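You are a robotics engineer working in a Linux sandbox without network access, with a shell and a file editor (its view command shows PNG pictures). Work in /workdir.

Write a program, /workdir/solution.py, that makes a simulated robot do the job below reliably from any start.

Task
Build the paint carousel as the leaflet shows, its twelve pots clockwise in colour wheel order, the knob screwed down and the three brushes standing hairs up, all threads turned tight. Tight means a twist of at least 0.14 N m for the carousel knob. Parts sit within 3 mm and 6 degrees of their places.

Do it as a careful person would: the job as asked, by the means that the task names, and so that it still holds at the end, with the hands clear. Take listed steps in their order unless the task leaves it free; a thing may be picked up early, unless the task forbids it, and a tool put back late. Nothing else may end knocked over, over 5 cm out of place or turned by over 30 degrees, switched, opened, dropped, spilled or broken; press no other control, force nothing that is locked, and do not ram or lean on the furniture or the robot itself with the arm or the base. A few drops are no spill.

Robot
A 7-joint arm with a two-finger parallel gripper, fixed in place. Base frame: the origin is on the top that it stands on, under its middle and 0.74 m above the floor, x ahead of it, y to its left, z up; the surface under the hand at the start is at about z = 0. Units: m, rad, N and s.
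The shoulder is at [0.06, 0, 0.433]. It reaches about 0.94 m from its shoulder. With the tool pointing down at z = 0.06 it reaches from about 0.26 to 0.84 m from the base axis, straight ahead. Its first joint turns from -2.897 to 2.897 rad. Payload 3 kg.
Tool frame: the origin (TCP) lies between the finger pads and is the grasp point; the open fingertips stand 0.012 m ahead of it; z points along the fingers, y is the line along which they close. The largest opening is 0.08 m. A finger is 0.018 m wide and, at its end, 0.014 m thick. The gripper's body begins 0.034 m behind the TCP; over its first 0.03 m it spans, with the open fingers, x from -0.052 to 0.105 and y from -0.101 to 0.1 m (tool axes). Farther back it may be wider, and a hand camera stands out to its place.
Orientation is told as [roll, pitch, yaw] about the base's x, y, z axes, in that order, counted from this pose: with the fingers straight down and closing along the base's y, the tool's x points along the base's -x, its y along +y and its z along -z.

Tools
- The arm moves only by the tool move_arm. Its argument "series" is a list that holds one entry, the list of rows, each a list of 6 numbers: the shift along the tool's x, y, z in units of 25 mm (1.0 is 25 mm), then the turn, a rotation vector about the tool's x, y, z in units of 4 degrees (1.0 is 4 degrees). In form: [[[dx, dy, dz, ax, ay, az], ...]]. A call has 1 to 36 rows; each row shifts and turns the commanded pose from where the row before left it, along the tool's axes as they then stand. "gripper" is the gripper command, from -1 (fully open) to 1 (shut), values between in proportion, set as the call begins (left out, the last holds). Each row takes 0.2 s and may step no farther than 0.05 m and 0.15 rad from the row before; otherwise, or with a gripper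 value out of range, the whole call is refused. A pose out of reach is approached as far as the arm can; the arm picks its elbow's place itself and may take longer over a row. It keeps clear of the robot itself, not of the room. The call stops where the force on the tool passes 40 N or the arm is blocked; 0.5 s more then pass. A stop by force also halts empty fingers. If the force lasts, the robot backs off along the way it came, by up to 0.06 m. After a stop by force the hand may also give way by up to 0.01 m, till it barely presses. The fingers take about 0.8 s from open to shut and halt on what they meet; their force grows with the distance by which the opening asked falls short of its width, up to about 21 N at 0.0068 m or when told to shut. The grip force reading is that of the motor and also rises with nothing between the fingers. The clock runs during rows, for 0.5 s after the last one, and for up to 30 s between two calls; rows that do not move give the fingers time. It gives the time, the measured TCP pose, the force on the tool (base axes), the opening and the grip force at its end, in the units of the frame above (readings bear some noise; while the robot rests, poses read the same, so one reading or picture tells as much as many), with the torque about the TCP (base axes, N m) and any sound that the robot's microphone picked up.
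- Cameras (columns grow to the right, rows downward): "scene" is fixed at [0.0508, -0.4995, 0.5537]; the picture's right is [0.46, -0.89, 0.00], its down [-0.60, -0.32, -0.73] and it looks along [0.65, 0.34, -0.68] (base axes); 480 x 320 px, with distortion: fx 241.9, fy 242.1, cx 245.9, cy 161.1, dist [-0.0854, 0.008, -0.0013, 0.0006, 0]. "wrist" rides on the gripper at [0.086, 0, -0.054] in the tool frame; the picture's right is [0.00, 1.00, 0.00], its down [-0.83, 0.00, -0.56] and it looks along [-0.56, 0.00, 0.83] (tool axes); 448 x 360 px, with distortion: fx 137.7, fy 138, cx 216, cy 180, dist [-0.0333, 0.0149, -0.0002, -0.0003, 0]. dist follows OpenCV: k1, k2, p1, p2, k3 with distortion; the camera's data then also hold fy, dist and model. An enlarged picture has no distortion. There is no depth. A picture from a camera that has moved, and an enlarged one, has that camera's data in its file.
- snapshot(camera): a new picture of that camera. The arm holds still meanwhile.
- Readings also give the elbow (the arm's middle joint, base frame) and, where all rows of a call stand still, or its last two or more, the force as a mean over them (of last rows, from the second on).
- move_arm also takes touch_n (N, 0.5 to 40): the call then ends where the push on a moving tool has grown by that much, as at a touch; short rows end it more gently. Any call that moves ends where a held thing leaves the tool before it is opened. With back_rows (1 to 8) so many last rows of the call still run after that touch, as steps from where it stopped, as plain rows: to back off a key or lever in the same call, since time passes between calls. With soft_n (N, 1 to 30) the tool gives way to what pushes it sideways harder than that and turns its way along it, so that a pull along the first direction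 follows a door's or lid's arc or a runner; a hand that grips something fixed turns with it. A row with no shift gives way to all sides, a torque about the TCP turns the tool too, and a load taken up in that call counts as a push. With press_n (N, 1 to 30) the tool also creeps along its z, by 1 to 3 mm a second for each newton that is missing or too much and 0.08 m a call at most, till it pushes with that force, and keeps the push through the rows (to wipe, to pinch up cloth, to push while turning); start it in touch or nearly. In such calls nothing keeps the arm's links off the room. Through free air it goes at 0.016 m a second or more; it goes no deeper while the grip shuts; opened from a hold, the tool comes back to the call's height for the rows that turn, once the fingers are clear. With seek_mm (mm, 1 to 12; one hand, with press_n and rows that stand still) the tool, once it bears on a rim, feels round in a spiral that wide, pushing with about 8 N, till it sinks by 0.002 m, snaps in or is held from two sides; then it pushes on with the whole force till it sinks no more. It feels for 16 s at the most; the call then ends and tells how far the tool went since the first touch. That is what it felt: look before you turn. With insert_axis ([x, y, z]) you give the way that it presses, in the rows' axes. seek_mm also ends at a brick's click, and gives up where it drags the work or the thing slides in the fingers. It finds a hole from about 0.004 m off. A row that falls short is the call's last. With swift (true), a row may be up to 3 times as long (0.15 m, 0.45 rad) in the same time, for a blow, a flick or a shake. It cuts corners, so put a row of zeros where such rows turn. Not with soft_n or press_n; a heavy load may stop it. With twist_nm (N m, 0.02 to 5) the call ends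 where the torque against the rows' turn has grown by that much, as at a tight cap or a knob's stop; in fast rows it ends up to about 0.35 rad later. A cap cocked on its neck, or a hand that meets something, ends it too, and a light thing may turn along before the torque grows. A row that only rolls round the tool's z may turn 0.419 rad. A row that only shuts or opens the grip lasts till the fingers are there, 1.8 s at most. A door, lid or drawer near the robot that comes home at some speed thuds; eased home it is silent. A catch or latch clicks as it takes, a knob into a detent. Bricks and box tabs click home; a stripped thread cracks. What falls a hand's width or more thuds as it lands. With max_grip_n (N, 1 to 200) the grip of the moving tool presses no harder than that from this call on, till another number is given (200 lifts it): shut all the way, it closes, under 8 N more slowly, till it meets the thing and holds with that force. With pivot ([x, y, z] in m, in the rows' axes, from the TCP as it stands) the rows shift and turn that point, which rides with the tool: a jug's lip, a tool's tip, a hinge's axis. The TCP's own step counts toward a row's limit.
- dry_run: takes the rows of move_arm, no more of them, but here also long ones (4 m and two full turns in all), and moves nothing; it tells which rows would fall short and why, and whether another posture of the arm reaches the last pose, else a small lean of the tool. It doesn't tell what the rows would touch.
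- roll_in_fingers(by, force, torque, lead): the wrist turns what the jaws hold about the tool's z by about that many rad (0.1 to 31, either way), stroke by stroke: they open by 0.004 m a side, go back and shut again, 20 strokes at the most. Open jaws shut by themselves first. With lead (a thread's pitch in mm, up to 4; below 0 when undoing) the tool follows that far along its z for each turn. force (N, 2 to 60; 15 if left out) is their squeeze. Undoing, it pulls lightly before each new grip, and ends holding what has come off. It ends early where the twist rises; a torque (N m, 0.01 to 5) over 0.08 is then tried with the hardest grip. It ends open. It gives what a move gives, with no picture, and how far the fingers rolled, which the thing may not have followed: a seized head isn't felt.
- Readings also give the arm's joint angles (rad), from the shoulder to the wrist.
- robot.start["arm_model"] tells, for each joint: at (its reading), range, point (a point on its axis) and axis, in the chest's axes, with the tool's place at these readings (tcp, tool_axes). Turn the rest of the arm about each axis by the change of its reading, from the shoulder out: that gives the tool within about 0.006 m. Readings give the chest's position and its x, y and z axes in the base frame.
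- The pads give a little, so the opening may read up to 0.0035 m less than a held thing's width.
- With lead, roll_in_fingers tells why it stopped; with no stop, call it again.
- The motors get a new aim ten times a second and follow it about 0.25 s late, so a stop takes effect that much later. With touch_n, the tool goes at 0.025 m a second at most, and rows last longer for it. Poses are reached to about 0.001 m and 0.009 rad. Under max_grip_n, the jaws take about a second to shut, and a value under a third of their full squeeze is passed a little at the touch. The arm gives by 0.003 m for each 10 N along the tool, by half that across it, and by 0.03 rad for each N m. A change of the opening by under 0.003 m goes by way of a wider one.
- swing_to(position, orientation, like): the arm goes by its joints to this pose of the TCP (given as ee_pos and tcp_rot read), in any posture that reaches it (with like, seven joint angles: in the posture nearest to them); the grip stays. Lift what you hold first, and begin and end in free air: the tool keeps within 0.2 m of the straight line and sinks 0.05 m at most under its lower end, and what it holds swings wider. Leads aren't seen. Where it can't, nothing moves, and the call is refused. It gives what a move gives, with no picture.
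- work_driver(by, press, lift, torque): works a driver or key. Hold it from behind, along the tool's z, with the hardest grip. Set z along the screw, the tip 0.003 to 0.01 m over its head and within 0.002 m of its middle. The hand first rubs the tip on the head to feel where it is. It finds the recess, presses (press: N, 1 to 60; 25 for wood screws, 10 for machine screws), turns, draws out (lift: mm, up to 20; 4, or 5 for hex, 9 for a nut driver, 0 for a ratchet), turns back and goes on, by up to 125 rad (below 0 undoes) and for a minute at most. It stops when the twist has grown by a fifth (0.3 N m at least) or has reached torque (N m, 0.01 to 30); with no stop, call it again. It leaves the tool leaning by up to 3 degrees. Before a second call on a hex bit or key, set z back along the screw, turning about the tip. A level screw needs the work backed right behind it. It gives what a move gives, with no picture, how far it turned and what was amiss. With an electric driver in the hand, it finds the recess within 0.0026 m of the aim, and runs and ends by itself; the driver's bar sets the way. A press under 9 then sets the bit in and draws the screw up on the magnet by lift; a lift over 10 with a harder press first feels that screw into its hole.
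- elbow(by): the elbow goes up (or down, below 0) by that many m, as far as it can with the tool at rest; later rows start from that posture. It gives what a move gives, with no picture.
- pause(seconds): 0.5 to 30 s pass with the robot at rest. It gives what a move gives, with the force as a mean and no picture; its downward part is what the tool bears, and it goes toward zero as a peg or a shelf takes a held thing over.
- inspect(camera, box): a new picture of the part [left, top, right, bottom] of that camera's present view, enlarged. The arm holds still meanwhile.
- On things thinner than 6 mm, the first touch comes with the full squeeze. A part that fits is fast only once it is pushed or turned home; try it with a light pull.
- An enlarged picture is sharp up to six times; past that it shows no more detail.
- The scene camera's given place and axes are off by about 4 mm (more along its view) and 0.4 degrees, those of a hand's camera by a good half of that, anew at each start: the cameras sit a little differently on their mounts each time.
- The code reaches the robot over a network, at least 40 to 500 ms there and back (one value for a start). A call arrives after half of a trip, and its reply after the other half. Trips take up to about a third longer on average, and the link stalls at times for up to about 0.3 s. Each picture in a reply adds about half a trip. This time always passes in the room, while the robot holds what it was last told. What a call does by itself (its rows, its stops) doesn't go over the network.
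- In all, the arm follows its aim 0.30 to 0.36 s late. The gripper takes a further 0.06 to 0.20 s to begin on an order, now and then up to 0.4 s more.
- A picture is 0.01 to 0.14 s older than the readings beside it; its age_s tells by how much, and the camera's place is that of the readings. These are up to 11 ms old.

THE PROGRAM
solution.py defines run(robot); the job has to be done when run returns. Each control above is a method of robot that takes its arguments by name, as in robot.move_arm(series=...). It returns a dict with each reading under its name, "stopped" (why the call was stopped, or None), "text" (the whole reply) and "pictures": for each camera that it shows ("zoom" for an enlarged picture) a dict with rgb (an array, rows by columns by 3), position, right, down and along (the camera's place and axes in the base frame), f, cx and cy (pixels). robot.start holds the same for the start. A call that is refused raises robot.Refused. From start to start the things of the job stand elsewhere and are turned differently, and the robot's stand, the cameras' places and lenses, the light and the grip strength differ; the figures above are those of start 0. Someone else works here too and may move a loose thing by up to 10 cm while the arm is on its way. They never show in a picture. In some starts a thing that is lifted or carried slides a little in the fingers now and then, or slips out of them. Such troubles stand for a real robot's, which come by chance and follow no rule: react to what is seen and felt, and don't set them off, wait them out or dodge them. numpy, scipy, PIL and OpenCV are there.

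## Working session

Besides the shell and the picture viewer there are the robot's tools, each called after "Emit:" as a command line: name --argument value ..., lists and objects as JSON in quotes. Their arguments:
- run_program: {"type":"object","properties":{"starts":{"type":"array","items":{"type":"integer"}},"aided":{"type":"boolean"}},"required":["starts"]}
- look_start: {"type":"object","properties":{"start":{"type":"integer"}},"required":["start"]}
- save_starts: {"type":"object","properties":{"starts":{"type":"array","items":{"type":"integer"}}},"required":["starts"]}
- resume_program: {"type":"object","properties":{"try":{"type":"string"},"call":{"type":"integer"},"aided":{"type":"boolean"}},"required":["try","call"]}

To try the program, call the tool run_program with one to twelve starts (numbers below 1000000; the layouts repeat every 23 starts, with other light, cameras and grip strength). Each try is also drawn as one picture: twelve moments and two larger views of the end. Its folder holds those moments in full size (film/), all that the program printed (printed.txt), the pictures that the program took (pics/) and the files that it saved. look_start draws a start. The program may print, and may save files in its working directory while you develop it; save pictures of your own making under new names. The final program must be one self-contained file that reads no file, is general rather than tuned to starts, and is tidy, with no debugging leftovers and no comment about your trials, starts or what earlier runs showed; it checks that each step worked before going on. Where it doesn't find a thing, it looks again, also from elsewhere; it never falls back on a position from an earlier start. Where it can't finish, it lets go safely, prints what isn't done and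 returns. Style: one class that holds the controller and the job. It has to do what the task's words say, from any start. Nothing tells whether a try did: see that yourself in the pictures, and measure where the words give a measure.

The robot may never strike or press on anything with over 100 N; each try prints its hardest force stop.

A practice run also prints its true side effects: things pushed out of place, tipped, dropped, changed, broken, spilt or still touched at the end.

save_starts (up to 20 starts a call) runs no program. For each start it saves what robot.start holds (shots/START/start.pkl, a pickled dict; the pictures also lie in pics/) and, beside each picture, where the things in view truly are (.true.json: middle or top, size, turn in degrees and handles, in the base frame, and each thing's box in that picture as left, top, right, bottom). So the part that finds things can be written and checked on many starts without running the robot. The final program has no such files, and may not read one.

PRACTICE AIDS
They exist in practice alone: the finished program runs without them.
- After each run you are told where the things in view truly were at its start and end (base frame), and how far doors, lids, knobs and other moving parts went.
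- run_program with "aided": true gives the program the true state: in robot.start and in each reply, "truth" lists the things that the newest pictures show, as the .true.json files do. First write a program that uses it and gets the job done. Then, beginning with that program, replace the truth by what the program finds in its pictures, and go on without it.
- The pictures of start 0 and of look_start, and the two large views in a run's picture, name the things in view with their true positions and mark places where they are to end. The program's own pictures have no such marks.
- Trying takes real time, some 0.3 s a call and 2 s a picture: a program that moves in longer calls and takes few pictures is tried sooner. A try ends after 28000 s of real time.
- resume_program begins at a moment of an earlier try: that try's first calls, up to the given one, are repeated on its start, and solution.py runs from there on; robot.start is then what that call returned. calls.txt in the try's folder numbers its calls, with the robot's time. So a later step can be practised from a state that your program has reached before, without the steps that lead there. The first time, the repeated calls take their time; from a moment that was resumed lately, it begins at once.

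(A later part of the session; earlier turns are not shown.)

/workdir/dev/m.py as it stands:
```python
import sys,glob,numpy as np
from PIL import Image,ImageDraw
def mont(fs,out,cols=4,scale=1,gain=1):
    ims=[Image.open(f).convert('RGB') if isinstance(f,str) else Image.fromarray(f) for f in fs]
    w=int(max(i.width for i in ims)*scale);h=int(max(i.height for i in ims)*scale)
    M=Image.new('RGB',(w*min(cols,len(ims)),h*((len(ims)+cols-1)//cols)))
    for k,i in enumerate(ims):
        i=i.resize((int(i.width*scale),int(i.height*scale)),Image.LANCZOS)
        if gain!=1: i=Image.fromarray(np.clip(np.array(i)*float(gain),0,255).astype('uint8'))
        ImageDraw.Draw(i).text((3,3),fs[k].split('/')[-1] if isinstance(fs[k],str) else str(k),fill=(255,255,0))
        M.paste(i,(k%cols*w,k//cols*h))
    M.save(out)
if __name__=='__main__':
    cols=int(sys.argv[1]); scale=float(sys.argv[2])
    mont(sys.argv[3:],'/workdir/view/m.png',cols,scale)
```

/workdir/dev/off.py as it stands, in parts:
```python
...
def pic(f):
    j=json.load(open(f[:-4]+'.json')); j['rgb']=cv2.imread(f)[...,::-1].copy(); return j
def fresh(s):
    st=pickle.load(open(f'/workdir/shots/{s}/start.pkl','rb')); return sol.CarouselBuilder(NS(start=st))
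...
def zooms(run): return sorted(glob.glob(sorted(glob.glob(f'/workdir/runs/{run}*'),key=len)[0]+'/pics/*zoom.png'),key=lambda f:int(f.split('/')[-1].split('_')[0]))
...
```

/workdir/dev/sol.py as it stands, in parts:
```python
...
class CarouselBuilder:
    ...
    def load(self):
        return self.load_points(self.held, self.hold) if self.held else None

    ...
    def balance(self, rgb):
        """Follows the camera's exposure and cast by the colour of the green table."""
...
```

```bash
cd /workdir; head -70 runs/051_start249/calls.txt | cut -c1-150; cat src/60_job.py
```

```text
1 2.5 s move_arm
2 5.3 s move_arm
3 5.4 s inspect
4 5.5 s inspect
5 5.6 s inspect
6 7.6 s move_arm
7 7.6 s inspect
8 7.7 s inspect
9 7.8 s inspect
10 9.8 s move_arm
11 9.9 s inspect
12 10.0 s inspect
13 10.1 s inspect
14 12.1 s move_arm
15 12.2 s inspect
16 12.3 s inspect
17 12.4 s inspect
18 14.4 s move_arm
19 14.4 s inspect
20 14.6 s inspect
21 14.7 s inspect
22 23.1 s move_arm
23 23.2 s inspect
24 26.3 s move_arm
25 28.0 s move_arm
26 28.1 s inspect
27 30.0 s move_arm
28 32.9 s move_arm
29 33.0 s inspect
30 35.6 s move_arm
31 37.3 s move_arm
32 37.4 s inspect
33 39.2 s move_arm
34 42.2 s move_arm
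35 42.2 s inspect
36 44.2 s move_arm
37 46.1 s move_arm
38 46.2 s inspect
39 52.6 s move_arm
40 59.2 s move_arm
41 59.2 s inspect
42 59.4 s inspect
43 59.5 s inspect
44 61.9 s move_arm
45 61.9 s inspect
46 62.0 s inspect
47 62.1 s inspect
48 64.6 s move_arm
49 66.4 s swing_to
50 67.5 s pause
51 67.6 s inspect
52 67.7 s inspect
53 67.8 s inspect
54 70.2 s move_arm
55 70.3 s inspect
56 70.4 s inspect
57 70.5 s inspect
58 72.9 s move_arm
59 74.1 s move_arm
60 74.3 s inspect
61 74.4 s inspect
62 74.5 s inspect
63 83.8 s move_arm
64 85.9 s move_arm
65 87.3 s move_arm
66 87.3 s inspect
67 89.0 s move_arm
68 91.2 s move_arm
69 92.5 s move_arm
70 92.6 s inspect

    # ------------------------------------------------------------ handling parts

    def take(self, part, plan_taking):
        """Picks a part up in the way that plan_taking gives; False if there is none."""
        form = part.shape
        for attempt in range(5):
            plan = plan_taking()
            if plan is None:
                return False
            self.set_jaws(plan.hold.opening)
            self.travel(plan.empty[-1])
            if attempt < 2 and self.follow_moves():
                continue
            facing = part.facing
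            self.measure_part(part)
            yaw = plan.pose[3] + (plan.hold.yaw is not None) * wrap(part.facing - facing)
            pose = grip_poses(form, plan.hold, part.xy, part.z, yaw)[0]
            way_in = np.array([pose, *(plan.empty + (pose - plan.pose))])
            if self.pose_gaps(way_in, plan.hold.opening, skip=[part.name]).min() > .002:
                break
        else:
            raise RuntimeError(f"the {part.name} does not keep still")
        if np.linalg.norm(self.pose - plan.empty[-1]) > .03:
            self.travel(way_in[-1])
        self.settle(way_in[-1])
        self.go_in(way_in)
        self.settle(pose)
        self.grip(part)
        turn, origin = stance(form, part.xy, part.z, plan.hold.tilt, self.pose[3])
        self.hold = changed(plan.hold, offset=(self.tcp - origin) @ turn * [1, 0, 1],
                            lean=self.pose[4] - plan.hold.tilt, sweep=0., outline=None)
        self.held, part.state = part, "held"
        self.way_back = list(plan.full + (pose - plan.pose))
        if part.kind != "brush":
            self.learn_hold(True)
        lift = min(form.free, plan.full[0][2] - plan.pose[2])
        self.follow(self.line(self.pose, pose + [0, 0, lift, 0, 0], .006))
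        self.back_out()
        return True

    def grip(self, part):
        """Shuts the jaws hard, and makes sure by their opening that they have the part."""
        opening = self.opening
        self.set_jaws(0)
        if abs(self.opening + .0007 - 2 * part.shape.grip[0]) > .003:
            part.state = "lost"
            self.set_jaws(opening)
            raise RuntimeError(f"the jaws missed the {part.name}")

    def go_in(self, corners):
        """Feels its way through these corners, from the last to the first, and notes them for the way back."""
        self.way_back = [corners[-1]]
        for corner in corners[-2::-1]:
            if not self.feel(corner, .01) and np.linalg.norm(self.tcp - corner[:3]) > .002:
                raise RuntimeError("the hand touched something on its way in")
            self.way_back.insert(0, corner)

    def back_out(self):
        """Leaves a tight place by the corners that were noted on the way in."""
        while self.way_back:
            if self.way_back[0][2] > self.tcp[2] - .003:
                self.go(self.way_back[0])
            self.way_back.pop(0)

    def pose_for(self, xy, z, yaw):
        """The pose that has the held part's lowest point at this place."""
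        return grip_poses(self.held.shape, self.hold, xy, z, yaw)[0]

    def underside(self):
        return self.tcp[2] - self.pose_for(self.tcp[:2], 0, 0)[2]

    def bring(self, plan_leaving):
        """Carries the held part over the place where it is to be left; returns the plan for that."""
        for _ in range(4):
            plan = plan_leaving(self.hold)
            if plan is None:
                raise RuntimeError(f"the hand cannot leave the {self.held.name} as it now holds it")
            self.travel(plan.full[-1])
            if not self.measure_hold():
                break
        self.hold.tilt = plan.hold.tilt
        self.go_in(plan.full)
        return plan

    def insert(self, plan, rim, depth):
        """Lowers the held part past a rim that may catch it."""
        firm, yaw = self.held.kind in SEATS, plan.pose[3]
        hover, misses = rim + {"brush": .024, "pot": .018}.get(self.held.kind, .005), 0
        for _ in range(8):
            aim = plan.xy + .0012 * (misses > 1 and not firm) * heading(yaw + misses * np.pi / 2)
            for z in (hover + .007, hover):
                if not self.feel(self.pose_for(aim, z, yaw)) and self.underside() > hover + .009:
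                    raise RuntimeError(f"something is in the way of the {self.held.name}")
            if self.measure_hold():
                continue
            self.feel(self.pose_for(aim, rim - depth - .001, yaw), .002, 4. + 2 * (misses > 0 and not firm))
            if firm and self.underside() > rim - depth + .0012 and not self.measure_hold():
                self.seek()
            if self.underside() < rim - depth + .0012:
                return
            misses += 1
        raise RuntimeError(f"the {self.held.name} does not go in")

    def lower(self, z, seated):
        """Lowers the held part straight down to a height; if it is to be seated there, till it bears."""
        def step_to(height):
            return self.pose + np.r_[.00015 * np.array(self.reading["ft_force"][:2]), height - self.underside(), 0, 0]

        on_post, in_hole, stalls = self.held.kind in SEATS and z > .02, self.held.kind == "brush" and z > .02, 0
        for _ in range(14):
            before = self.underside()
            if before < z + .005 or self.feel(step_to(z + .004 * seated), force=6. + 3 * stalls * on_post):
                break
            if on_post and abs(self.underside() - POST.shoulder) < .005:
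                self.seek()
            elif self.underside() > before - .003:
                stalls += 1
                if stalls > 1 + on_post:
                    break
        if self.underside() > z + .007:
            self.measure_hold()
        if self.underside() > z + .007:
            raise RuntimeError(f"the {self.held.name} is held up on its way down")
        for _ in range(3 * seated):
            before = self.underside()
            self.feel(step_to(z - (.005 if in_hole else .002)), .0015, 3.)
            if not z + .0008 < self.underside() < before - .0005:
                break
        if in_hole and self.underside() < z - .0035:
            raise RuntimeError(f"the {self.held.name} has missed its hole")

    def release(self, plan, z, state):
        """Lets the held part go where it is, and leaves it."""
        part, self.held = self.held, None
        part.xy, part.z, part.tilt, part.state = plan.xy, z, 0., state
        shift = np.r_[self.tcp[:2] - plan.pose[:2], 0, self.pose[3:] - plan.pose[3:]]
        self.way_back = [corner + shift for corner in plan.empty]
        self.set_jaws(self.jaw_opening(part))
        self.follow(self.line(self.pose, self.pose + [0, 0, .012 * (len(plan.empty) == 1), 0, 0], .006))
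        self.back_out()

    def put_down(self, spots):
        """Leaves the held part on the table at the first of these spots that the hand can use."""
        part = self.held
        plan = self.bring(lambda hold: self.plan_rest(part, hold, spots))
        may_lie = abs(plan.hold.tilt) > 1 or part.kind == "knob" and (part.tilt or plan.hold.tilt)
        self.lower(plan.z, plan.z < .001)
        self.release(plan, 0., "loose")
        if may_lie or not self.sits(part, part.xy, 0., .008):
            part.state = "lost"

    def move_aside(self, part, neighbours=3):
        """Carries a part to an open place on the table, and sets it upright as far as the hand can.

        If pots hem it in, up to so many of these neighbours are carried off first.
        """
        def plan_leaving(hold):
            return self.plan_rest(part, hold, spots[:3])

        spots = self.free_spots(part, part.xy)
        if self.take(part, lambda: self.plan_move(part, UPRIGHT, plan_leaving) or self.plan_tight(part, plan_leaving)):
            self.put_down(spots)
            return
        if part.tilt and self.fetch(part, spots):
            return
        near = [pot for pot in self.pots
                if pot is not part and pot.state != "lost" and np.linalg.norm(pot.xy - part.xy) < .075]
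        if not (near and neighbours):
            part.state = "lost"
            raise RuntimeError(f"the hand cannot get at the {part.name}")
        self.move_aside(min(near, key=lambda pot: np.linalg.norm(pot.xy - part.xy)), 0)
        self.move_aside(part, neighbours - 1)

    def fetch(self, part, spots):
        """Brings a lying part that allows no proper grip into the open, gripped askew; False if it cannot."""
        def plan_leaving(hold):
            return next(filter(None, (self.plan_drop(lump, hold, xy, 0) for xy in spots)), None)

        radius, half = part.shape.radius, np.hypot(part.shape.radius, part.shape.height / 2)
        lump = changed(part, tilt=0., shape=shape([(half, 0), (half, 2 * radius)], grip=(half, radius), free=.008))
        taking = half < JAW_SPAN / 2 and self.plan_move(lump, UPRIGHT, plan_leaving)
        if not taking:
            return False
        leaving = plan_leaving(taking.hold)
        self.set_jaws(taking.hold.opening)
        self.travel(taking.empty[-1])
        self.go_in([taking.pose, *taking.empty])
        self.held, self.hold, self.way_back = lump, taking.hold, taking.full
        part.state, part.xy = "lost", None
        self.set_jaws(0)
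        self.back_out()
        self.travel(leaving.full[-1])
        self.go_in(leaving.full)
        self.lower(leaving.z, True)
        part.xy, part.z = leaving.xy, 0.
        self.release(leaving, 0., "lost")
        return True

    # ------------------------------------------------------------ the job

    def make_room(self):
        """Moves away the parts that the turntable would land on, cover or hem in."""
        def in_the_way(part):
            away = np.linalg.norm(part.xy - self.foot.xy)
            if not .14 + part.shape.face[0] < away < .25:
                return away < .25
            self.reserved = [(*self.foot.xy, .128, SEATS["turntable"], .08)]
            plan = self.plan_move(part, UPRIGHT, lambda hold: Record(cost=0))
            self.reserved = []
            return plan is None or plan.cost > 5

        for _ in range(8):
            self.measure_post()
            crowding = [part for part in self.parts.values()
                        if part.state == "loose" and part.kind not in ("turntable", "brush") and in_the_way(part)]
            if not crowding:
                return
            self.move_aside(max(crowding, key=lambda part: part.shape.face[1]))
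        raise RuntimeError("there is no room for the turntable")

    def plan_turn(self, turn, lift):
        """The pot by which the hand can draw the turntable round by this angle, and the hand's poses; or None."""
        turns = np.linspace(0, turn, 12)
        mounted = [pot for pot in self.pots if pot.state == "mounted"]
        for pot in sorted(mounted, key=lambda pot: pot.xy @ self.leaflet.back):
            hold, opening = next(self.holds(pot, [0.])), self.jaw_opening(pot)
            places = self.foot.xy + [turn_z(angle)[:2, :2] @ (pot.xy - self.foot.xy) for angle in turns]
            for _, pose in self.grips(pot, hold, pot.xy, pot.z)[:8]:
                way = grip_poses(pot.shape, hold, places, pot.z, pose[3] + turns)
                joints, reached = self.inverse(way)
                gap = min(self.pose_gaps(way, opening, skip=WHEEL).min(), self.arm_gaps(joints).min())
                if (reached.all() and gap > .008
                        and all(self.leads_up([end + lift], opening, None, WHEEL) for end in way[[0, -1]])):
                    return pot, way
        return None

    def free_pocket(self, pot):
        """Turns the turntable if a pot's pocket is hemmed in between its neighbours and the leaflet."""
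        xy, lift = self.pockets[list(WHEEL).index(pot.name)], np.array([0, 0, .05, 0, 0])
        aside = np.arctan2((xy - self.foot.xy) @ self.leaflet.along, (xy - self.foot.xy) @ self.leaflet.back)
        plan = self.plan_drop(pot, next(self.holds(changed(pot, tilt=0.), [0.])), xy, POCKETS.floor)
        hemmed_in = abs(aside) < .65 and (plan is None or plan.cost > 4)
        turning = hemmed_in and self.plan_turn(np.copysign(.9, aside) - aside, lift)
        if turning:
            other, way = turning
            self.set_jaws(self.jaw_opening(other))
            self.travel(way[0] + lift)
            self.settle(way[0] + lift)
            self.go_in([way[0], way[0] + lift])
            self.grip(other)
            self.follow(way[1:], touch_n=8.)
            self.way_back = [self.pose + lift]
            self.set_jaws(self.jaw_opening(other))
            self.back_out()
            self.measure_post()
            self.read_wheel()

    def hardest_hole(self, brush):
        """The empty hole of the block that would be hardest to fill once the others are."""
        def cost(xy):
            self.reserved = [(*other, .006, BRUSH_HOLES.floor, BRUSH_HOLES.floor + brush.shape.height)
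                             for other in self.holes if other is not xy]
            plans = [self.plan_drop(brush, hold, xy, BRUSH_HOLES.floor) for hold in holds]
            self.reserved = []
            return min((plan.cost + 3 * rank for rank, plan in enumerate(plans) if plan), default=np.inf)

        holds = list(self.holds(changed(brush, tilt=0., z=brush.shape.rest), UPRIGHT[:5]))
        return max(self.holes, key=cost)

    def place_for(self, part):
        """Measures where a part belongs: xy, the height of its underside there, and the rim that it must pass."""
        if part.kind == "pot":
            if self.pockets is None:
                self.read_wheel()
            self.free_pocket(part)
            return self.pockets[list(WHEEL).index(part.name)], POCKETS.floor, POCKETS.rim
        if part.kind == "brush":
            self.read_block()
            return self.hardest_hole(part), BRUSH_HOLES.floor, BRUSH_HOLES.rim
        if part.kind == "turntable":
            self.make_room()
        elif part.kind in ("washer", "sleeve"):
            self.measure_post()
        return self.foot.xy, SEATS[part.kind], POST.top

    def mount(self, part):
        """Puts a part in its place; one that stands or lies awkwardly is first set up in the open."""
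        def plan_leaving(hold):
            if part.kind != "knob":
                return self.plan_drop(part, hold, xy, seat)
            return self.plan_drop(part, hold, xy, seat + .003) if abs(hold.lean) < .06 else None

        def plan_ahead(hold):
            plan = plan_leaving(hold)
            if plan and part.kind == "brush" and not plan_leaving(changed(hold, lean=1.12 * hold.lean)):
                plan.cost += 4
            return plan

        xy, seat, rim = self.place_for(part)
        fallen = part.tilt > .3 and (part.kind == "knob" or part.tilt > 1 and part.shape.printed)
        if fallen or not self.take(part, lambda: self.plan_move(part, part.shape.leans, plan_ahead)):
            self.move_aside(part)
            return
        if part.kind == "washer":  # The bare foot may have been moved meanwhile.
            xy = self.place_for(part)[0]
        plan = self.bring(plan_leaving)
        self.insert(plan, rim, .003 if part.kind == "knob" else .0055)
        if part.kind == "knob":
            self.held, part.state, part.xy, part.z, part.tilt = None, "mounted", xy, seat, 0.
            self.set_jaws(self.jaw_opening(part))
            self.settle(np.r_[xy, self.pose[2:]])
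            self.screw_down(part)
            self.tighten(part)
            return
        self.lower(plan.z, plan.z < seat + .001)
        self.release(plan, seat, "mounted")
        if part.kind == "pot":
            self.read_wheel()
        elif not self.sits(part, xy, seat):
            part.state = "lost"
        if part.state != "mounted":
            raise RuntimeError(f"the {part.name} does not sit in its place")

    def screw_down(self, knob):
        """Runs the knob down its thread from where the open jaws stand round it."""
        for _ in range(5):
            reading = self.read(self.robot.roll_in_fingers(by=15, force=30, torque=.19, lead=POST.lead_mm))
            if reading["stopped"] or self.tcp[2] < knob.z + knob.shape.grip[1] - .003:
                return

    def tighten(self, knob):
        """Turns the knob on in small steps with the hardest grip, until the wrist feels that it is tight."""
        pose = np.r_[self.foot.xy, knob.z + knob.shape.grip[1] + .001, bearing(self.foot.xy) + .5, 0]
        self.set_jaws(self.jaw_opening(knob))
        self.back_out()
        self.way_back = [pose + [0, 0, .05, 0, 0]]
        self.travel(self.way_back[0])
        self.feel(pose)
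        self.grip(knob)
        twists = [0., 0.]
        while len(twists) < 30 and self.twist < POST.tight + .06:
            twists.append(self.read(self.robot.move_arm(series=[[[0, 0, 0, 0, 0, .4]]]))["ft_torque"][2])
            self.twist = max(self.twist, np.mean(twists[-3:]))
        if self.twist < POST.tight / 2:
            self.screw_down(knob)
        self.set_jaws(self.jaw_opening(knob))
        self.back_out()
        if not self.sits(knob, knob.xy, knob.z):
            self.twist = 0.
            raise RuntimeError("the knob is not down on the block")

    def straighten(self, brush, sways):
        """Grips a brush that leans in its hole: the jaws right it along their line, a turn of the hand across it."""
        form, top = brush.shape, brush.z + brush.shape.height
        self.reserved = [(*other.xy + sways.get(other.name, 0), form.radius, top - .05, top)
                         for other in self.brushes if other is not brush]
        plans = [self.plan_reach(brush, changed(hold, opening=hold.opening + .008), brush.xy, brush.z)
                 for hold in self.holds(brush, form.leans)]
        self.reserved = []
        plan = min(filter(None, plans), key=lambda plan: plan.cost, default=None)
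        if plan is None:
            return
        ahead = heading(plan.pose[3])
        tilt = sways[brush.name] @ ahead / (form.height - BRUSH_HOLES.pivot)
        shift = np.r_[tilt * (form.grip[1] - BRUSH_HOLES.pivot) * ahead, 0, 0, 0]
        outward = shift[:2] @ (brush.xy - self.foot.xy) > 0
        way_in = np.array([plan.pose, *plan.empty]) + outward * shift
        self.set_jaws(plan.hold.opening)
        self.travel(way_in[-1])
        self.go_in(way_in)
        self.settle(way_in[0])
        self.grip(brush)
        self.held, self.hold = brush, plan.hold
        self.settle(way_in[0] - shift - [0, 0, 0, 0, tilt])
        self.release(plan, brush.z, "mounted")

    def check_work(self):
        """Looks the finished carousel over, and stands up any brush that leans in its hole."""
        self.read_wheel()
        for attempt in range(6):
            sways = self.read_brushes()
            for brush in self.brushes:
                if brush.name not in sways and not self.sits(brush, brush.xy, brush.z):
                    brush.state = "lost"
            leaning = [name for name, sway in sways.items() if np.linalg.norm(sway) > .005]
            if self.undone() or not leaning:
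                return
            self.straighten(self.parts[leaning[attempt % len(leaning)]], sways)

    def undone(self):
        """The parts whose steps are still to be done, in the leaflet's order."""
        return [part for part in self.parts.values()
                if part.state != "mounted" or part.kind == "knob" and self.twist < POST.tight + .01]

    def step(self, part):
        """Does the next thing that a part needs."""
        part.tries += 1
        if part.kind == "foot":
            self.get_bearings(part.tries)
        elif part.state == "lost":
            part.sought = True
            self.find(part)
            part.sought = False
            if part.kind == "washer" and part.z == 0 and part.home is not None:
                self.find_peg(part)
        elif part.state == "loose":
            self.mount(part)
        else:
            self.tighten(part)

    def recover(self):
        """After a setback: backs out, frees the hand and measures the carousel afresh."""
        self.follow([self.pose + [0, 0, .002, 0, 0]])  # A slip still to be reported ends this move early.
        self.back_out()
        if self.held:
            self.put_down(self.free_spots(self.held, self.tcp[:2]))
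        if self.foot.state == "mounted":
            self.measure_post()
        if self.parts["turntable"].state == "mounted":
            self.read_wheel()

    def let_go(self):
        """Sets down whatever is still held right where it is, and lifts the hand clear."""
        part, self.held, self.way_back = self.held, None, []
        if part:
            self.feel(np.r_[self.tcp[:2], .015, self.pose[3:]])
            part.state, part.xy = "lost", self.tcp[:2]
            self.set_jaws(self.jaw_opening(part))
        self.feel(np.r_[self.tcp[:2], max(self.tcp[2], .33), self.pose[3:]], force=10.)

    def build(self):
        """Works through the leaflet, going back to any step that has come undone."""
        setbacks = 0
        while self.undone() and self.undone()[0].tries < MAX_TRIES and setbacks < MAX_TRIES:
            try:
                if setbacks > 2:
                    self.let_go()
                if setbacks:
                    self.recover()
                setbacks, undone = 0, self.undone()
                self.step(next((part for part in undone if part.state == "lost" and not part.sought), undone[0]))
                if not self.undone():
                    self.check_work()
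            except Exception as error:
                print(f"Setback: {error}")
                setbacks += 1
        self.let_go()
        names = ", ".join(part.name for part in self.undone())
        print(f"Not done: {names}." if names else f"The carousel is built; the knob took {self.twist:.2f} N m.")


def run(robot):
    CarouselBuilder(robot).build()
```

```bash
cd /workdir; cat src/40_measure.py; grep -n "def colour_match" -A22 src/20_geometry.py; grep -n "def is_table" -A12 src/20_geometry.py
```

```text
    # ------------------------------------------------------------ measuring

    def snap(self, points=None, margin=0.):
        """A wrist picture, enlarged about these points and a margin round them, or of the whole view."""
        size, optics = np.array([448, 360]), self.optics
        low, half = np.zeros(2), size / 2
        if points is not None:
            local = ((np.atleast_2d(points) - self.tcp) @ self.axes - CAMERA) @ CAMERA_AXES.T
            depth = np.maximum(local[:, 2:], .02)
            pixels = local[:, :2] / depth * optics["f"] + [optics["cx"], optics["cy"]]
            room = margin * np.linalg.norm(local, axis=1, keepdims=True) / depth**2 * optics["f"]
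            first, last = np.clip((pixels - room).min(0), 0, size), np.clip((pixels + room).max(0), 0, size)
            half = size / 2 * np.clip(((last - first) / size).max(), 1 / 6, 1)
            low = np.clip((first + last) / 2 - half, 0, size - 2 * half)
        box = [int(round(edge)) for edge in (*low, *(low + 2 * half))]
        return self.make_view(self.robot.inspect(camera="wrist", box=box)["pictures"]["zoom"])

    def edges(self, view, points, tangents, reach, lens=None):
        """The strongest edge across the outline near each point: pixels, normals, weights."""
        pixels = self.project(view, points, lens)
        along = self.project(view, points + 1e-4 * tangents, lens) - pixels
        along /= np.linalg.norm(along, axis=1, keepdims=True) + 1e-12
        normals = np.c_[along[:, 1], -along[:, 0]]
        steps = np.arange(-reach - 1, reach + 1.01, .5)
        profile = 0
        for shift in (-1, 0, 1):
            where = np.float32(pixels[:, None] + shift * along[:, None] + steps[:, None] * normals[:, None])
            profile += cv2.remap(view.rgb, where[..., 0], where[..., 1], cv2.INTER_LINEAR,
                                 borderMode=cv2.BORDER_REPLICATE) / 3
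        slope = np.linalg.norm(profile[:, 2:] - profile[:, :-2], axis=2) / (profile[:, 1:-1].mean(2) + 60)
        steps, rows = steps[1:-1], np.arange(len(points))
        best = 1 + np.argmax((slope * np.exp(-.5 * (steps / reach)**2))[:, 1:-1], 1)
        before, peak, after = (slope[rows, best + k] for k in (-1, 0, 1))
        summit = .5 * (before - after) / np.minimum(before - 2 * peak + after, -1e-9)
        offsets = steps[best] + .5 * np.clip(summit, -1, 1)
        index = np.int32(np.clip(pixels.round(), 0, np.array(view.clear.shape[::-1]) - 1))
        visible = view.clear[index[:, 1], index[:, 0]] > 0
        weights = visible * (peak >= before) * (peak >= after) * np.minimum(peak / .05, 1)
        return Record(pixels=pixels + offsets[:, None] * normals, normals=normals, weights=weights,
                      offsets=offsets, visible=visible)

    def edge_score(self, view, points, tangents, width):
        """How strongly the picture changes across each of many outlines, 0 to 1."""
        pixels = self.project(view, points)
        along = self.project(view, points + 1e-4 * tangents) - pixels
        across = along[..., ::-1] * [1, -1] / (np.linalg.norm(along, axis=-1, keepdims=True) + 1e-12)
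        width = max(1., width * view.f / np.linalg.norm(points.mean((0, 1)) - view.position))
        rgb = cv2.GaussianBlur(view.rgb, (0, 0), width / 2)
        left, right = (cv2.remap(rgb, np.float32(pixels + side * across), None, cv2.INTER_LINEAR,
                                 borderMode=cv2.BORDER_REPLICATE) for side in (-width, width))
        slope = np.linalg.norm(left - right, axis=-1) / ((left + right).mean(-1) / 2 + 60)
        visible = cv2.remap(view.clear, np.float32(pixels), None, cv2.INTER_NEAREST)
        return (np.tanh(slope / .25) * visible).sum(-1) / np.maximum(visible.sum(-1), .6 * points.shape[1])

    def fit(self, views, outlines, place, guess, reaches=(.002, .001, .0005), spread=None, free_lens=False):
        """Moves an outline onto the edges in the views.

        place(x) gives the outline's turn and shift for the unknowns x; with free_lens the last
        six of them are the camera's offset.  spread holds them near the guess.  Returns x and
        the share of the visible outline that lies on an edge.
        """
        x = guess = np.array(guess, float)

        def lens(x):
            return x[-6:] if free_lens else self.lens

        def posed(x):
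            turn, shift = place(x)
            return [(points @ turn.T + shift, tangents @ turn.T) for points, tangents in outlines]

        def find(x, reach):
            return [self.edges(view, points, tangents, max(2., round(reach * scale)), lens(x))
                    for view, (points, tangents), scale in zip(views, posed(x), scales)]

        def misses(x):
            rows = [((self.project(view, points, lens(x)) - edge.pixels) * edge.normals).sum(1) * edge.weights
                    for view, (points, _), edge in zip(views, posed(x), found)]
            return np.concatenate(rows + ([] if spread is None else [(x - guess) / spread]))

        scales = [view.f / np.linalg.norm(points.mean(0) - view.position)
                  for view, (points, _) in zip(views, posed(x))]
        for reach in reaches:
            found = find(x, reach)
            x = least_squares(misses, x, loss="cauchy", x_scale=1e-3, max_nfev=12,
                              f_scale=max(.6, reach * np.mean(scales) / 4)).x
        support = [np.sum(edge.weights * (np.abs(edge.offsets) < max(1.2, .0005 * scale)))
                   / max(edge.visible.sum(), 20) for edge, scale in zip(find(x, .001), scales)]
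        return x, min(support)

    def colour_share(self, view, part, turn, shifts):
        """For each shift of a part, how much of its upper side shows the part's colour there."""
        form, up, colour = part.shape, turn[2], part.colour
        if abs(up[2]) > (.99 if part.kind == "brush" else .7):
            patch = np.vstack([circle([0, 0, form.face[1] * (up[2] > 0)], form.face[0] * share,
                                      np.arange(count) * 2 * np.pi / count) for share, count in ((.5, 8), (.8, 16))])
        else:
            length, colour = (HANDLE.length, HANDLE.colour) if part.kind == "brush" else (form.height, colour)
            patch = np.vstack([circle([0, 0, z], form.grip[0], np.arctan2(up[1], up[0]) + np.array([-.5, 0, .5]))
                               for z in length * np.array([.06, .12, .3, .5, .7, .78, .86, .94])])
        pixels = np.float32(self.project(view, shifts[:, None] + patch @ turn.T))
        match = colour_match(cv2.cvtColor(view.rgb, cv2.COLOR_RGB2HSV), colour)
        match, visible = (cv2.remap(layer, pixels, None, cv2.INTER_NEAREST) for layer in (match, view.clear))
        return (match * visible).sum(1) / np.maximum(visible.sum(1), 10)

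    def outline_in(self, view, part):
        """A part's outline in a view, in its own frame; of a standing brush, the upper end alone."""
        turn, shift = part_frame(part)
        points, tangents = outline(part.shape, (self.eye(view)[0] - shift) @ turn)
        shown = points[:, 2] >= (.08 if part.kind == "brush" and not part.tilt else -1)
        return points[shown], tangents[shown]

    def slide_onto(self, views, part, window):
        """The part, shifted within a window to where edges and colour fit it best, with that score."""
        turn, shift = part_frame(part)
        steps = np.mgrid[-window:window:21j, -window:window:21j, :1].reshape(3, -1).T
        scores = 1
        for view in views:
            points, tangents = self.outline_in(view, part)
            colour = self.colour_share(view, part, turn, shift + steps)
            scores *= (colour > .3) * np.minimum(colour, .8) * self.edge_score(
                view, points @ turn.T + (shift + steps)[:, None], tangents @ turn.T, window / 10)
        return changed(part, xy=part.xy + steps[np.argmax(scores), :2], score=scores.max())

    def fit_part(self, views, part, reach, free):
        """The part as it best meets the edges, with its support; unless free, height and tilt are kept."""
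        form, (turn, shift) = part.shape, part_frame(part)
        half = np.array([0, 0, form.height / 2])

        def place(x):
            turned = Rotation.from_rotvec(x[3:]).as_matrix() @ turn
            return turned, shift + turn @ half + x[:3] - turned @ half

        spread = [1, 1, .001, .03, .03, .03] if free else [1, 1, 1e-7, 1e-6, 1e-6, .05 if part.tilt else 1e-6]
        x, support = self.fit(views, [self.outline_in(view, part) for view in views], place, np.zeros(6),
                              (reach,) * (1 + 2 * free) + (.001, .0005), spread)
        turned, moved = place(x)
        found = changed(part, xy=part.xy + x[:2], facing=np.arctan2(turned[1, 2], turned[0, 2]), score=support)
        if free:
            tilt = np.arccos(turned[2, 2].clip(-1, 1))
            z = moved[2] - stance(form, found.xy, 0, tilt)[1][2]
            square = round(tilt / (np.pi / 2)) * np.pi / 2
            found.tilt = square if abs(tilt - square) * max(form.radius, form.height / 2) < .002 else tilt
            found.z = part.z if z < part.z + .003 else z
        return found

    def locate(self, views, guesses, window=.012, free=False):
        """The best of some guesses at how a part stands or lies, made exact; None if none shows."""
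        guesses = sorted((self.slide_onto(views, guess, window) for guess in guesses), key=lambda guess: -guess.score)
        found = [self.fit_part(views, guess, max(window / 8, .0015), free) for guess in guesses[:6] if guess.score > 0]
        return max((part for part in found if part.score > .35), key=lambda part: part.score, default=None)

    @staticmethod
    def adopt(part, found):
        """Takes a measured place as the part's own."""
        part.xy, part.z, part.tilt, part.facing, part.state = found.xy, found.z, found.tilt, found.facing, "loose"
        if part.z == part.shape.rest > 0 and not part.tilt:
            part.home = part.xy

    def sharpen(self, views, part, window=.012):
        """The part as measured in the view that shows it best; None if it does not show there."""
        def quality(view):
            point = np.r_[part.xy, part.z + part.shape.face[1]]
            column, row = np.int32(self.project(view, point))
            shown = 0 <= row < len(view.clear) and 0 <= column < view.clear.shape[1] and view.clear[row, column]
            return shown * view.f / np.linalg.norm(point - view.position)**3

        return self.locate([max(views, key=quality)], [part], window)

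    def calibrate(self, least):
        """Finds the camera's offset on its mount from views all round the brush block, with at least this support."""
        block, views, places = self.parts["block"], [], []
        for k, turn in enumerate(np.linspace(-1.5, 3.2, 6)):
            lean, height, back = (.35, .17, 0) if k % 2 else (0, .27, .1)
            if not self.try_look(block.xy, height, lean, back, turn):
                continue
            view = self.snap(np.r_[block.xy, .04], .05)
            found = self.find_parts([view], [block], (block.xy - .07, block.xy + .07))
            if found:
                views.append(view)
                places.append(found["block"])
        if len(views) < 4:
            raise RuntimeError("the brush block was not seen from enough sides")
        rim = ring_outline([[0, 0, block.shape.height]], block.shape.radius)
        x, support = self.fit(views, [rim] * len(views), lambda x: (np.eye(3), np.r_[x[:2], 0]),
                              np.r_[np.mean(places, 0), self.lens],
                              (.012, .008, .005, .003, .002, .001, .0005, .0005),
                              np.r_[1, 1, [.004] * 3, .006, .006, 1e-5], free_lens=True)
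        if support < least:
            raise RuntimeError("the views of the brush block disagree")
        block.xy, self.lens = x[:2], x[2:]

    def fit_leaflet(self, views):
        """Fits the leaflet's lower and side edges exactly."""
        sheet = self.leaflet
        along, up = np.r_[sheet.along, 0], np.r_[LEAFLET.run * sheet.back, LEAFLET.top]
        steps = np.linspace(.04, .96, 40)[:, None]
        shown = joined(((steps - .5) * LEAFLET.width * along, np.tile(along, (40, 1))),
                       *[(side * LEAFLET.width * along + steps * up, np.tile(up, (40, 1))) for side in (-.5, .5)])

        def place(x):
            return turn_z(x[2]), np.r_[sheet.middle + x[0] * sheet.back + x[1] * sheet.along, 0]

        views = sorted(views, key=lambda view: np.linalg.norm(view.position[:2] - sheet.middle))[:12]
        starts = np.mgrid[-.012:.0121:.004, -.06:.0601:.004, :1].reshape(3, -1).T
        points = shown[0] + np.array([place(x)[1] for x in starts])[:, None]
        best = starts[np.argmax(sum(self.edge_score(view, points, shown[1], .004) for view in views))]
        x, _ = self.fit(views, [shown] * len(views), place, best, (.008, .005, .003, .002), (.01, .01, .02))
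        turn, shift = place(x)
        self.leaflet = Record(middle=shift[:2], back=turn[:2, :2] @ sheet.back, along=turn[:2, :2] @ sheet.along,
                              half=LEAFLET.width / 2 + .001)

    def follow_moves(self):
        """Looks round, and goes after any standing part that seems moved; True if the hand did go."""
        view = self.snap()
        self.hide_tall(view)
        middle, went = view.position[:2], False
        near = [part for part in self.standing() if np.linalg.norm(part.xy - middle) < .4 and part.z < .02]
        for name, xy in self.find_parts([view], near, (middle - .3, middle + .3), .6).items():
            part = self.parts[name]
            if (.015 < np.linalg.norm(xy - part.xy) < .15
                    and self.colour_share(view, part, np.eye(3), np.r_[part.xy, part.z][None]) < .3):
                self.look_down(xy, .3)
                close = self.snap(np.c_[[xy, part.xy], [part.z] * 2], part.shape.radius + .04)
                self.hide_tall(close)
                self.adopt(part, self.locate([close], [changed(part, xy=xy), part], .024) or part)
                went = True
        return went

    def hide_fixtures(self, view):
        """Hides the arm's stand and, once it is bare, the washer's peg in a view."""
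        self.hide(view, box_skin(STAND.low, STAND.high, .03))
        washer = self.parts["washer"]
        if washer.state == "mounted" and washer.home is not None:
            self.hide(view, ring_outline([[*washer.home, z] for z in (0, PEG.top)], PEG.radius)[0])

    def hide_brushes(self, view):
        """Hides the brushes that stand in the block."""
        for brush in self.brushes:
            if brush.state == "mounted":
                self.hide_part(view, brush)

    def hide_tall(self, view):
        """Hides the fixtures, the held part and the growing carousel in a view."""
        self.hide_fixtures(view)
        if self.held:
            self.hide(view, self.load() @ self.axes.T + self.tcp, .002)
        for part in self.parts.values():
            if part.state == "mounted":
< truncated lines 250-277 >
... "turntable", "foot")]:
            if xy is None and base.state == "mounted":
                found = self.find_parts([self.snap(np.r_[foot.xy, 0], .24)], [base], (foot.xy - .27, foot.xy + .27))
                if found:
                    self.look_down(found[base.name], .3)
                    xy = self.sight_post(found[base.name])
        if xy is None:
            raise RuntimeError("the post does not show")
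        shift = xy - foot.xy
        for part in self.parts.values():
            if part.state == "mounted":
                part.xy = part.xy + shift

    def sight_post(self, near):
        """The post's exact place near a guess, by its tip or by the block on it; None if it is not there."""
        block = self.parts["block"]
        marks = [(block.shape.radius, BRUSH_HOLES.rim)] if block.state == "mounted" else self.foot.shape.marks
        view = self.snap(np.r_[near, POST.top], marks[-1][0] + .016)
        points, tangents = joined(*[ring_outline([[0, 0, z]], radius) for radius, z in marks])
        shifts = np.mgrid[-.014:.014:.0005, -.014:.014:.0005, :1].reshape(3, -1).T + np.r_[near, 0]
        rough = shifts[np.argmax(self.edge_score(view, points + shifts[:, None], tangents, .0005))]
        xy, support = self.fit([view], [(points, tangents)], lambda x: (np.eye(3), np.r_[x, 0]), rough[:2],
                               (.0005, .0005))
        return xy if support > .5 else None

    def measure_part(self, part):
        """Measures a part afresh: from where the hand waits over it or, failing that, from above."""
        turn, shift = part_frame(part)
        points = skin(part.shape) @ turn.T + shift
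        points = points[points[:, 2] > points[:, 2].max() - .07]
        for from_above, least in ((False, .52), (True, 0)):
            if from_above:
                self.look_down(part.xy, points[:, 2].max() + .17, .2, .06)
            view = self.snap(points, .016)
            view.range = np.linalg.norm(points - view.position, axis=1).max()
            if part.z < .02:
                self.hide_tall(view)
            found = self.locate([view], [part])
            if found and found.score > least:
                again = self.locate([view], [found])
                self.adopt(part, again if again and again.score > found.score - .05 else found)
                return
        part.state = "lost"
        raise RuntimeError(f"the {part.name} is not where it was")

    def view_held(self):
        """An enlarged picture of the held part, and a rule that gives its turn and shift for a hold."""
        part = self.held
        core = np.linalg.norm(skin(part.shape)[:, :2], axis=1) < .05
        view = self.snap(self.load()[core] @ self.axes.T + self.tcp, .014 if part.kind == "brush" else .009)
        tool = view.axes.T @ CAMERA_AXES
        tcp, tool = view.position - tool @ CAMERA, self.axes

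        def place(x):
            turn = tool @ tool_axes(0., x[3]).T
            return turn, tcp - turn @ x[:3]

        return view, place

    def learn_hold(self, resting):
        """Finds where a freshly gripped part is in the hand, and where exactly its edges show.

        If it does not show well where it still rests, that is left for later.
        """
        view, place = self.view_held()
        hold, (eye, axes) = self.hold, self.eye(view)
        x = np.r_[hold.offset, hold.lean]
        for _ in range(1 if resting else 2):
            turn, shift = place(x)
            points, tangents = outline(self.held.shape, (eye - shift) @ turn)
            x, support = self.search_hold(view, place, (points, tangents), x, resting)
        if resting and support < .45:
            return
        if support < .3:
            raise RuntimeError(f"the {self.held.name} does not sit properly in the hand")
        turn, shift = place(x)
        points = points @ turn.T + shift
        depth = (points - eye) @ axes[2] / view.f
        edge = self.edges(view, points, tangents @ turn.T, max(2., round(.0006 / depth.mean())))
        points += (edge.offsets * depth)[:, None] * edge.normals @ axes[:2]
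        self.hold = changed(hold, offset=x[:3], lean=x[3],
                            outline=(((points - shift) @ turn)[edge.weights > .5], tangents[edge.weights > .5]))

    def search_hold(self, view, place, shown, start, resting=False):
        """The offset and lean, near a start, at which the held part's outline meets its edges; and the support.

        While the part still rests on something, its height and tilt are known; once lifted, it tends to sink.
        """
        def doubt(change):
            return np.abs(change) @ [4, 60, 4, .2] + 40 * np.maximum(-change[..., 2], 0) * (not resting)

        if resting:
            level = np.array([np.cos(self.hold.tilt), 0, np.sin(self.hold.tilt), 0])
            changes, spread = np.outer(np.arange(-.004, .0041, .0005), level), np.abs(level) / 1e3 + [0, .0003, 0, 0]
        else:
            tilt = .4 * (self.held.kind in ("pot", "turntable"))
            changes = np.mgrid[-.009:.0121:.001, :1, -.006:.0121:.002, -tilt:tilt + .001:.08].reshape(4, -1).T
            spread = np.array([.003, .0003, .001, .01 if tilt else 1e-4])
        turns, shifts = map(np.array, zip(*map(place, start + changes)))
        turns = turns.transpose(0, 2, 1)
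        scores = self.edge_score(view, shown[0] @ turns + shifts[:, None], shown[1] @ turns, .0007) - doubt(changes)
        fits = [self.fit([view], [shown], place, start + change, (.001, .0005, .0005), spread + 1e-6)
                for change in changes[np.argsort(-scores)[:5]]]
        return max(fits, key=lambda fit: fit[1] - 2 * doubt(fit[0] - start))

    def measure_hold(self):
        """Measures how the held part now sits between the fingers; True if it has slid."""
        if self.held.kind == "brush":
            return self.measure_brush()
        if self.hold.outline is None:
            self.learn_hold(False)
            return True
        view, place = self.view_held()
        start = np.r_[self.hold.offset, self.hold.lean]
        x, support = self.fit([view], [self.hold.outline], place, start, (.0005,), (1, 1, 1e-7, 1e-6))
        if support > .7 and np.linalg.norm(x - start) < .0005:
            return False
        x, support = self.search_hold(view, place, self.hold.outline, start)
        if support < .4:
            raise RuntimeError(f"the {self.held.name} does not sit properly in the hand")
        self.hold = changed(self.hold, offset=x[:3], lean=x[3])
        return np.linalg.norm((x - start) * [1, 1, 1, self.held.shape.height / 2]) > .0007

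    def measure_brush(self):
        """As measure_hold, for a brush: the end of its blue handle tells the slide, its lower tip the lean."""
        view, place = self.view_held()
        x = np.r_[self.hold.offset, self.hold.lean]
        turn, shift = place(x)
        eye = (self.eye(view)[0] - shift) @ turn
        points, tangents = outline(self.held.shape, eye)
        tip, plain = points[:, 2] < .005, changed(view, clear=np.ones_like(view.clear))
        self.hide_brushes(plain)
        slides = np.arange(-.008, .016, .0002)
        line = [self.held.shape.grip[0] * np.sign(eye[0]), 0, HANDLE.length] - np.outer(slides, [0, 0, 1])
        pixels = np.float32(self.project(view, line @ turn.T + shift))[None]
        blue = colour_match(cv2.cvtColor(cv2.remap(view.rgb, pixels, None, cv2.INTER_LINEAR), cv2.COLOR_RGB2HSV),
                            HANDLE.colour)[0]
        end = np.argmin(np.cumsum(blue - .5))
        if 8 < end < len(slides) - 8 and cv2.remap(plain.clear, pixels, None, cv2.INTER_NEAREST).all():
            x[2] += slides[end]
        if tip.sum() > 2 and place(x)[1][2] > SEATS["knob"] + SHAPES["knob"].height:
            leans = np.arange(-.09, .091, .003)
            turns, shifts = map(np.array, zip(*[place(x + [0, 0, 0, lean]) for lean in leans]))
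            turns = turns.transpose(0, 2, 1)
            scores = self.edge_score(view, points[tip] @ turns + shifts[:, None], tangents[tip] @ turns, .0005)
            rough = x + [0, 0, 0, leans[np.argmax(scores - 2 * np.abs(leans))]]
            exact, support = self.fit([view], [(points[tip], tangents[tip])], place, rough, (.001,),
                                      (1e-6, .001, 1e-6, .05))
            x[3] = exact[3] if support > .5 else x[3]
        self.hold = changed(self.hold, offset=x[:3], lean=x[3])
        return np.linalg.norm(place(x)[1] - shift) > .0015

    def fit_turned(self, view, shown, period):
        """The turn about the post at which an outline centred on it best meets the edges."""
        angles = np.arange(0, period, .0005 / np.linalg.norm(shown[0][:, :2], axis=1).mean())
        turns = np.array([turn_z(angle).T for angle in angles])
        return angles[np.argmax(self.edge_score(view, shown[0] @ turns + np.r_[self.foot.xy, 0],
                                                shown[1] @ turns, .0012))]

    def read_wheel(self):
        """Looks down on the turntable: finds its pockets, and which pots sit in theirs."""
        self.look_down(self.foot.xy, .43 if any(brush.state == "mounted" for brush in self.brushes) else .3)
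        view = self.snap(np.r_[self.foot.xy, .06], .135)
        self.hide_brushes(view)
        top, steps = POCKETS.floor + .046, -np.arange(12) * np.pi / 6
        chart = self.chart([view], top, self.foot.xy - .14, self.foot.xy + .14, .001)
        angles = np.radians(np.arange(360))
        cells = np.int32((.14 + POCKETS.ring * heading(angles)) / .001)
        shows = np.array([disc_response(colour_match(chart.hsv, pot.colour), .017, .001)[cells[:, 1], cells[:, 0]]
                          for pot in self.pots])
        mounted = np.array([pot.state == "mounted" for pot in self.pots])
        if mounted.any():
            total = sum(np.roll(shows[k], 30 * k) for k in np.flatnonzero(mounted))
            angle = angles[np.argmax(total)]
        else:
            pockets = ring_outline(circle([0, 0, POCKETS.rim], POCKETS.ring, steps), POCKETS.radius)
            angle = self.fit_turned(view, pockets, np.pi / 6) + steps
            angle = angle[np.argmax(heading(angle + .3) @ self.leaflet.back)]
        own = np.int32(np.degrees(angle + steps).round()) % 360
        hidden = cv2.blur(np.float32(chart.seen), (30, 30))[cells[own, 1], cells[own, 0]] < .7
        seated = mounted & (hidden | (shows[np.arange(12), own] > .3))
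        centres = circle([0, 0, 0], POCKETS.ring, steps)
        shown = joined(*[ring_outline([centre + [0, 0, top if full else POCKETS.rim]],
                                      .0165 if full else POCKETS.radius) for centre, full in zip(centres, seated)])
        x, support = self.fit([view], [shown], lambda x: (turn_z(x[2]), np.r_[x[:2], 0]),
                              np.r_[self.foot.xy, angle], (.003, .002, .001, .001))
        if support < .3 or np.linalg.norm(x[:2] - self.foot.xy) > .004:
            raise RuntimeError("the turntable's pockets do not show")
        self.pockets = x[:2] + POCKETS.ring * heading(x[2] + steps)
        for k in np.flatnonzero(mounted):
            self.pots[k].xy, self.pots[k].state = self.pockets[k], "mounted" if seated[k] else "lost"

    def read_block(self):
        """Looks down on the mounted block and finds its empty brush holes."""
        self.look_down(self.foot.xy, .3)
        view = self.snap(np.r_[self.foot.xy, BRUSH_HOLES.rim], .04)
        self.hide_brushes(view)
        steps = np.arange(3) * 2 * np.pi / 3
        holes = ring_outline(circle([0, 0, BRUSH_HOLES.rim], BRUSH_HOLES.ring, steps), BRUSH_HOLES.radius)
        angle = self.fit_turned(view, holes, 2 * np.pi / 3)
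        shown = joined(holes, ring_outline([[0, 0, BRUSH_HOLES.rim]], SHAPES["block"].radius))
        x, support = self.fit([view], [shown], lambda x: (turn_z(x[2]), np.r_[x[:2], 0]),
                              np.r_[self.foot.xy, angle])
        if support < .4 or np.linalg.norm(x[:2] - self.foot.xy) > .003:
            raise RuntimeError("the block's holes do not show")
        filled = [brush.xy for brush in self.brushes if brush.state == "mounted"]
        self.holes = [xy for xy in x[:2] + BRUSH_HOLES.ring * heading(x[2] + steps)
                      if all(np.linalg.norm(xy - other) > .015 for other in filled)]

    def read_brushes(self):
        """Looks down on the mounted brushes: {name: how far its top is off its hole} of those that show."""
        radius, top = SHAPES["brush"].face
        self.look_down(self.foot.xy, .43)
        view = self.snap(np.r_[self.foot.xy, BRUSH_HOLES.floor + top], .04)
        points, tangents = ring_outline([[0, 0, top]], radius)
        steps, sways = np.mgrid[-.012:.0121:.0005, -.012:.0121:.0005, :1].reshape(3, -1).T, {}
        for brush in self.brushes:
            shifts = steps + np.r_[brush.xy, brush.z]
            scores = (self.edge_score(view, points + shifts[:, None], tangents, .0006)
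                      * self.colour_share(view, brush, np.eye(3), shifts))
            if scores.max() > .2:
                sways[brush.name] = steps[np.argmax(scores), :2]
        return sways
122:def colour_match(hsv, colour):
123-    """How well each pixel fits the given hue, saturation and value ranges, 0 to 1."""
124-    (h0, h1), (s0, s1), (v0, v1) = colour
125-    hue = np.abs((hsv[..., 0] - (h0 + h1) / 2 + 180) % 360 - 180) - (h1 - h0) / 2
126-    if s0 == 0:
127-        hue = np.minimum(hue, (hsv[..., 1] - .12) * 140)
128-    saturation = np.maximum(s0 - hsv[..., 1], hsv[..., 1] - s1)
129-    value = np.maximum(v0 - hsv[..., 2], hsv[..., 2] - v1)
130-    return (np.clip(1 - hue / 14, 0, 1) * np.clip(1 - saturation / .12, 0, 1)
131-            * np.clip(1 - value / 25, 0, 1)).astype(np.float32)
132-
133-
134-def is_table(rgb):
135-    red, green, blue = np.moveaxis(np.log(rgb), -1, 0)
136-    return (green - red > .14) & (2 * green - red - blue > .36) & (green > np.log(40))
137-
138-
139-def disc_response(match, radius, cell):
140-    """High where a disc of this radius matches and the ring around it does not."""
141-    reach = int(np.ceil((radius * 1.1 + .011) / cell))
142-    distance = np.hypot(*np.mgrid[-reach:reach + 1, -reach:reach + 1]) * cell
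143-    inside = distance <= radius - .001
144-    ring = (distance >= radius * 1.1 + .002) & (distance <= radius * 1.1 + .011)
134:def is_table(rgb):
135-    red, green, blue = np.moveaxis(np.log(rgb), -1, 0)
136-    return (green - red > .14) & (2 * green - red - blue > .36) & (green > np.log(40))
137-
138-
139-def disc_response(match, radius, cell):
140-    """High where a disc of this radius matches and the ring around it does not."""
141-    reach = int(np.ceil((radius * 1.1 + .011) / cell))
142-    distance = np.hypot(*np.mgrid[-reach:reach + 1, -reach:reach + 1]) * cell
143-    inside = distance <= radius - .001
144-    ring = (distance >= radius * 1.1 + .002) & (distance <= radius * 1.1 + .011)
145-    return cv2.filter2D(match, -1, np.float32(inside / inside.sum() - ring / ring.sum()))
146-
```

Emit:
save_starts --starts '[249]'

```text
shots/249: start.pkl, pics/000_scene.true.json, pics/000_wrist.true.json
```

```bash
cd /workdir/dev; cat > /tmp/d249.py <<'E'
from off import *
c=fresh(249)
z=zooms('051_start249')
tr=json.load(open('/workdir/shots/249/pics/000_scene.true.json'))
print(str(tr)[:600])
V=[]
for f in z[:130]:
    p=pic(f); 
    c.opening=.08
    rgb=p['rgb'].astype(np.float32)+1
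    c.balance(rgb)
    px=rgb[::4,::4].reshape(-1,3); px=px[(px[:,1]>25)&(px.max(1)<250)]
    t=np.log(px[:,[0,2]]/px[:,1:2]); g=t[(t[:,0]<-.08)&(t[:,1]<0)&(t[:,0]>-.7)]
    print(f.split('/')[-1],c.gain,c.tint,np.median(g,0) if len(g) else None,len(g)/len(t))
E
PYTHONPATH=. python /tmp/d249.py; python m.py 6 .6 $(ls ../runs/051_start249/pics/0[0-6]*zoom.png | head -36)
```

```text
Traceback (most recent call last):
  File "/tmp/d249.py", line 1, in <module>
    from off import *
  File "/workdir/dev/off.py", line 1, in <module>
    import sys,glob,json,pickle,numpy as np,cv2
ModuleNotFoundError: No module named 'cv2'
```

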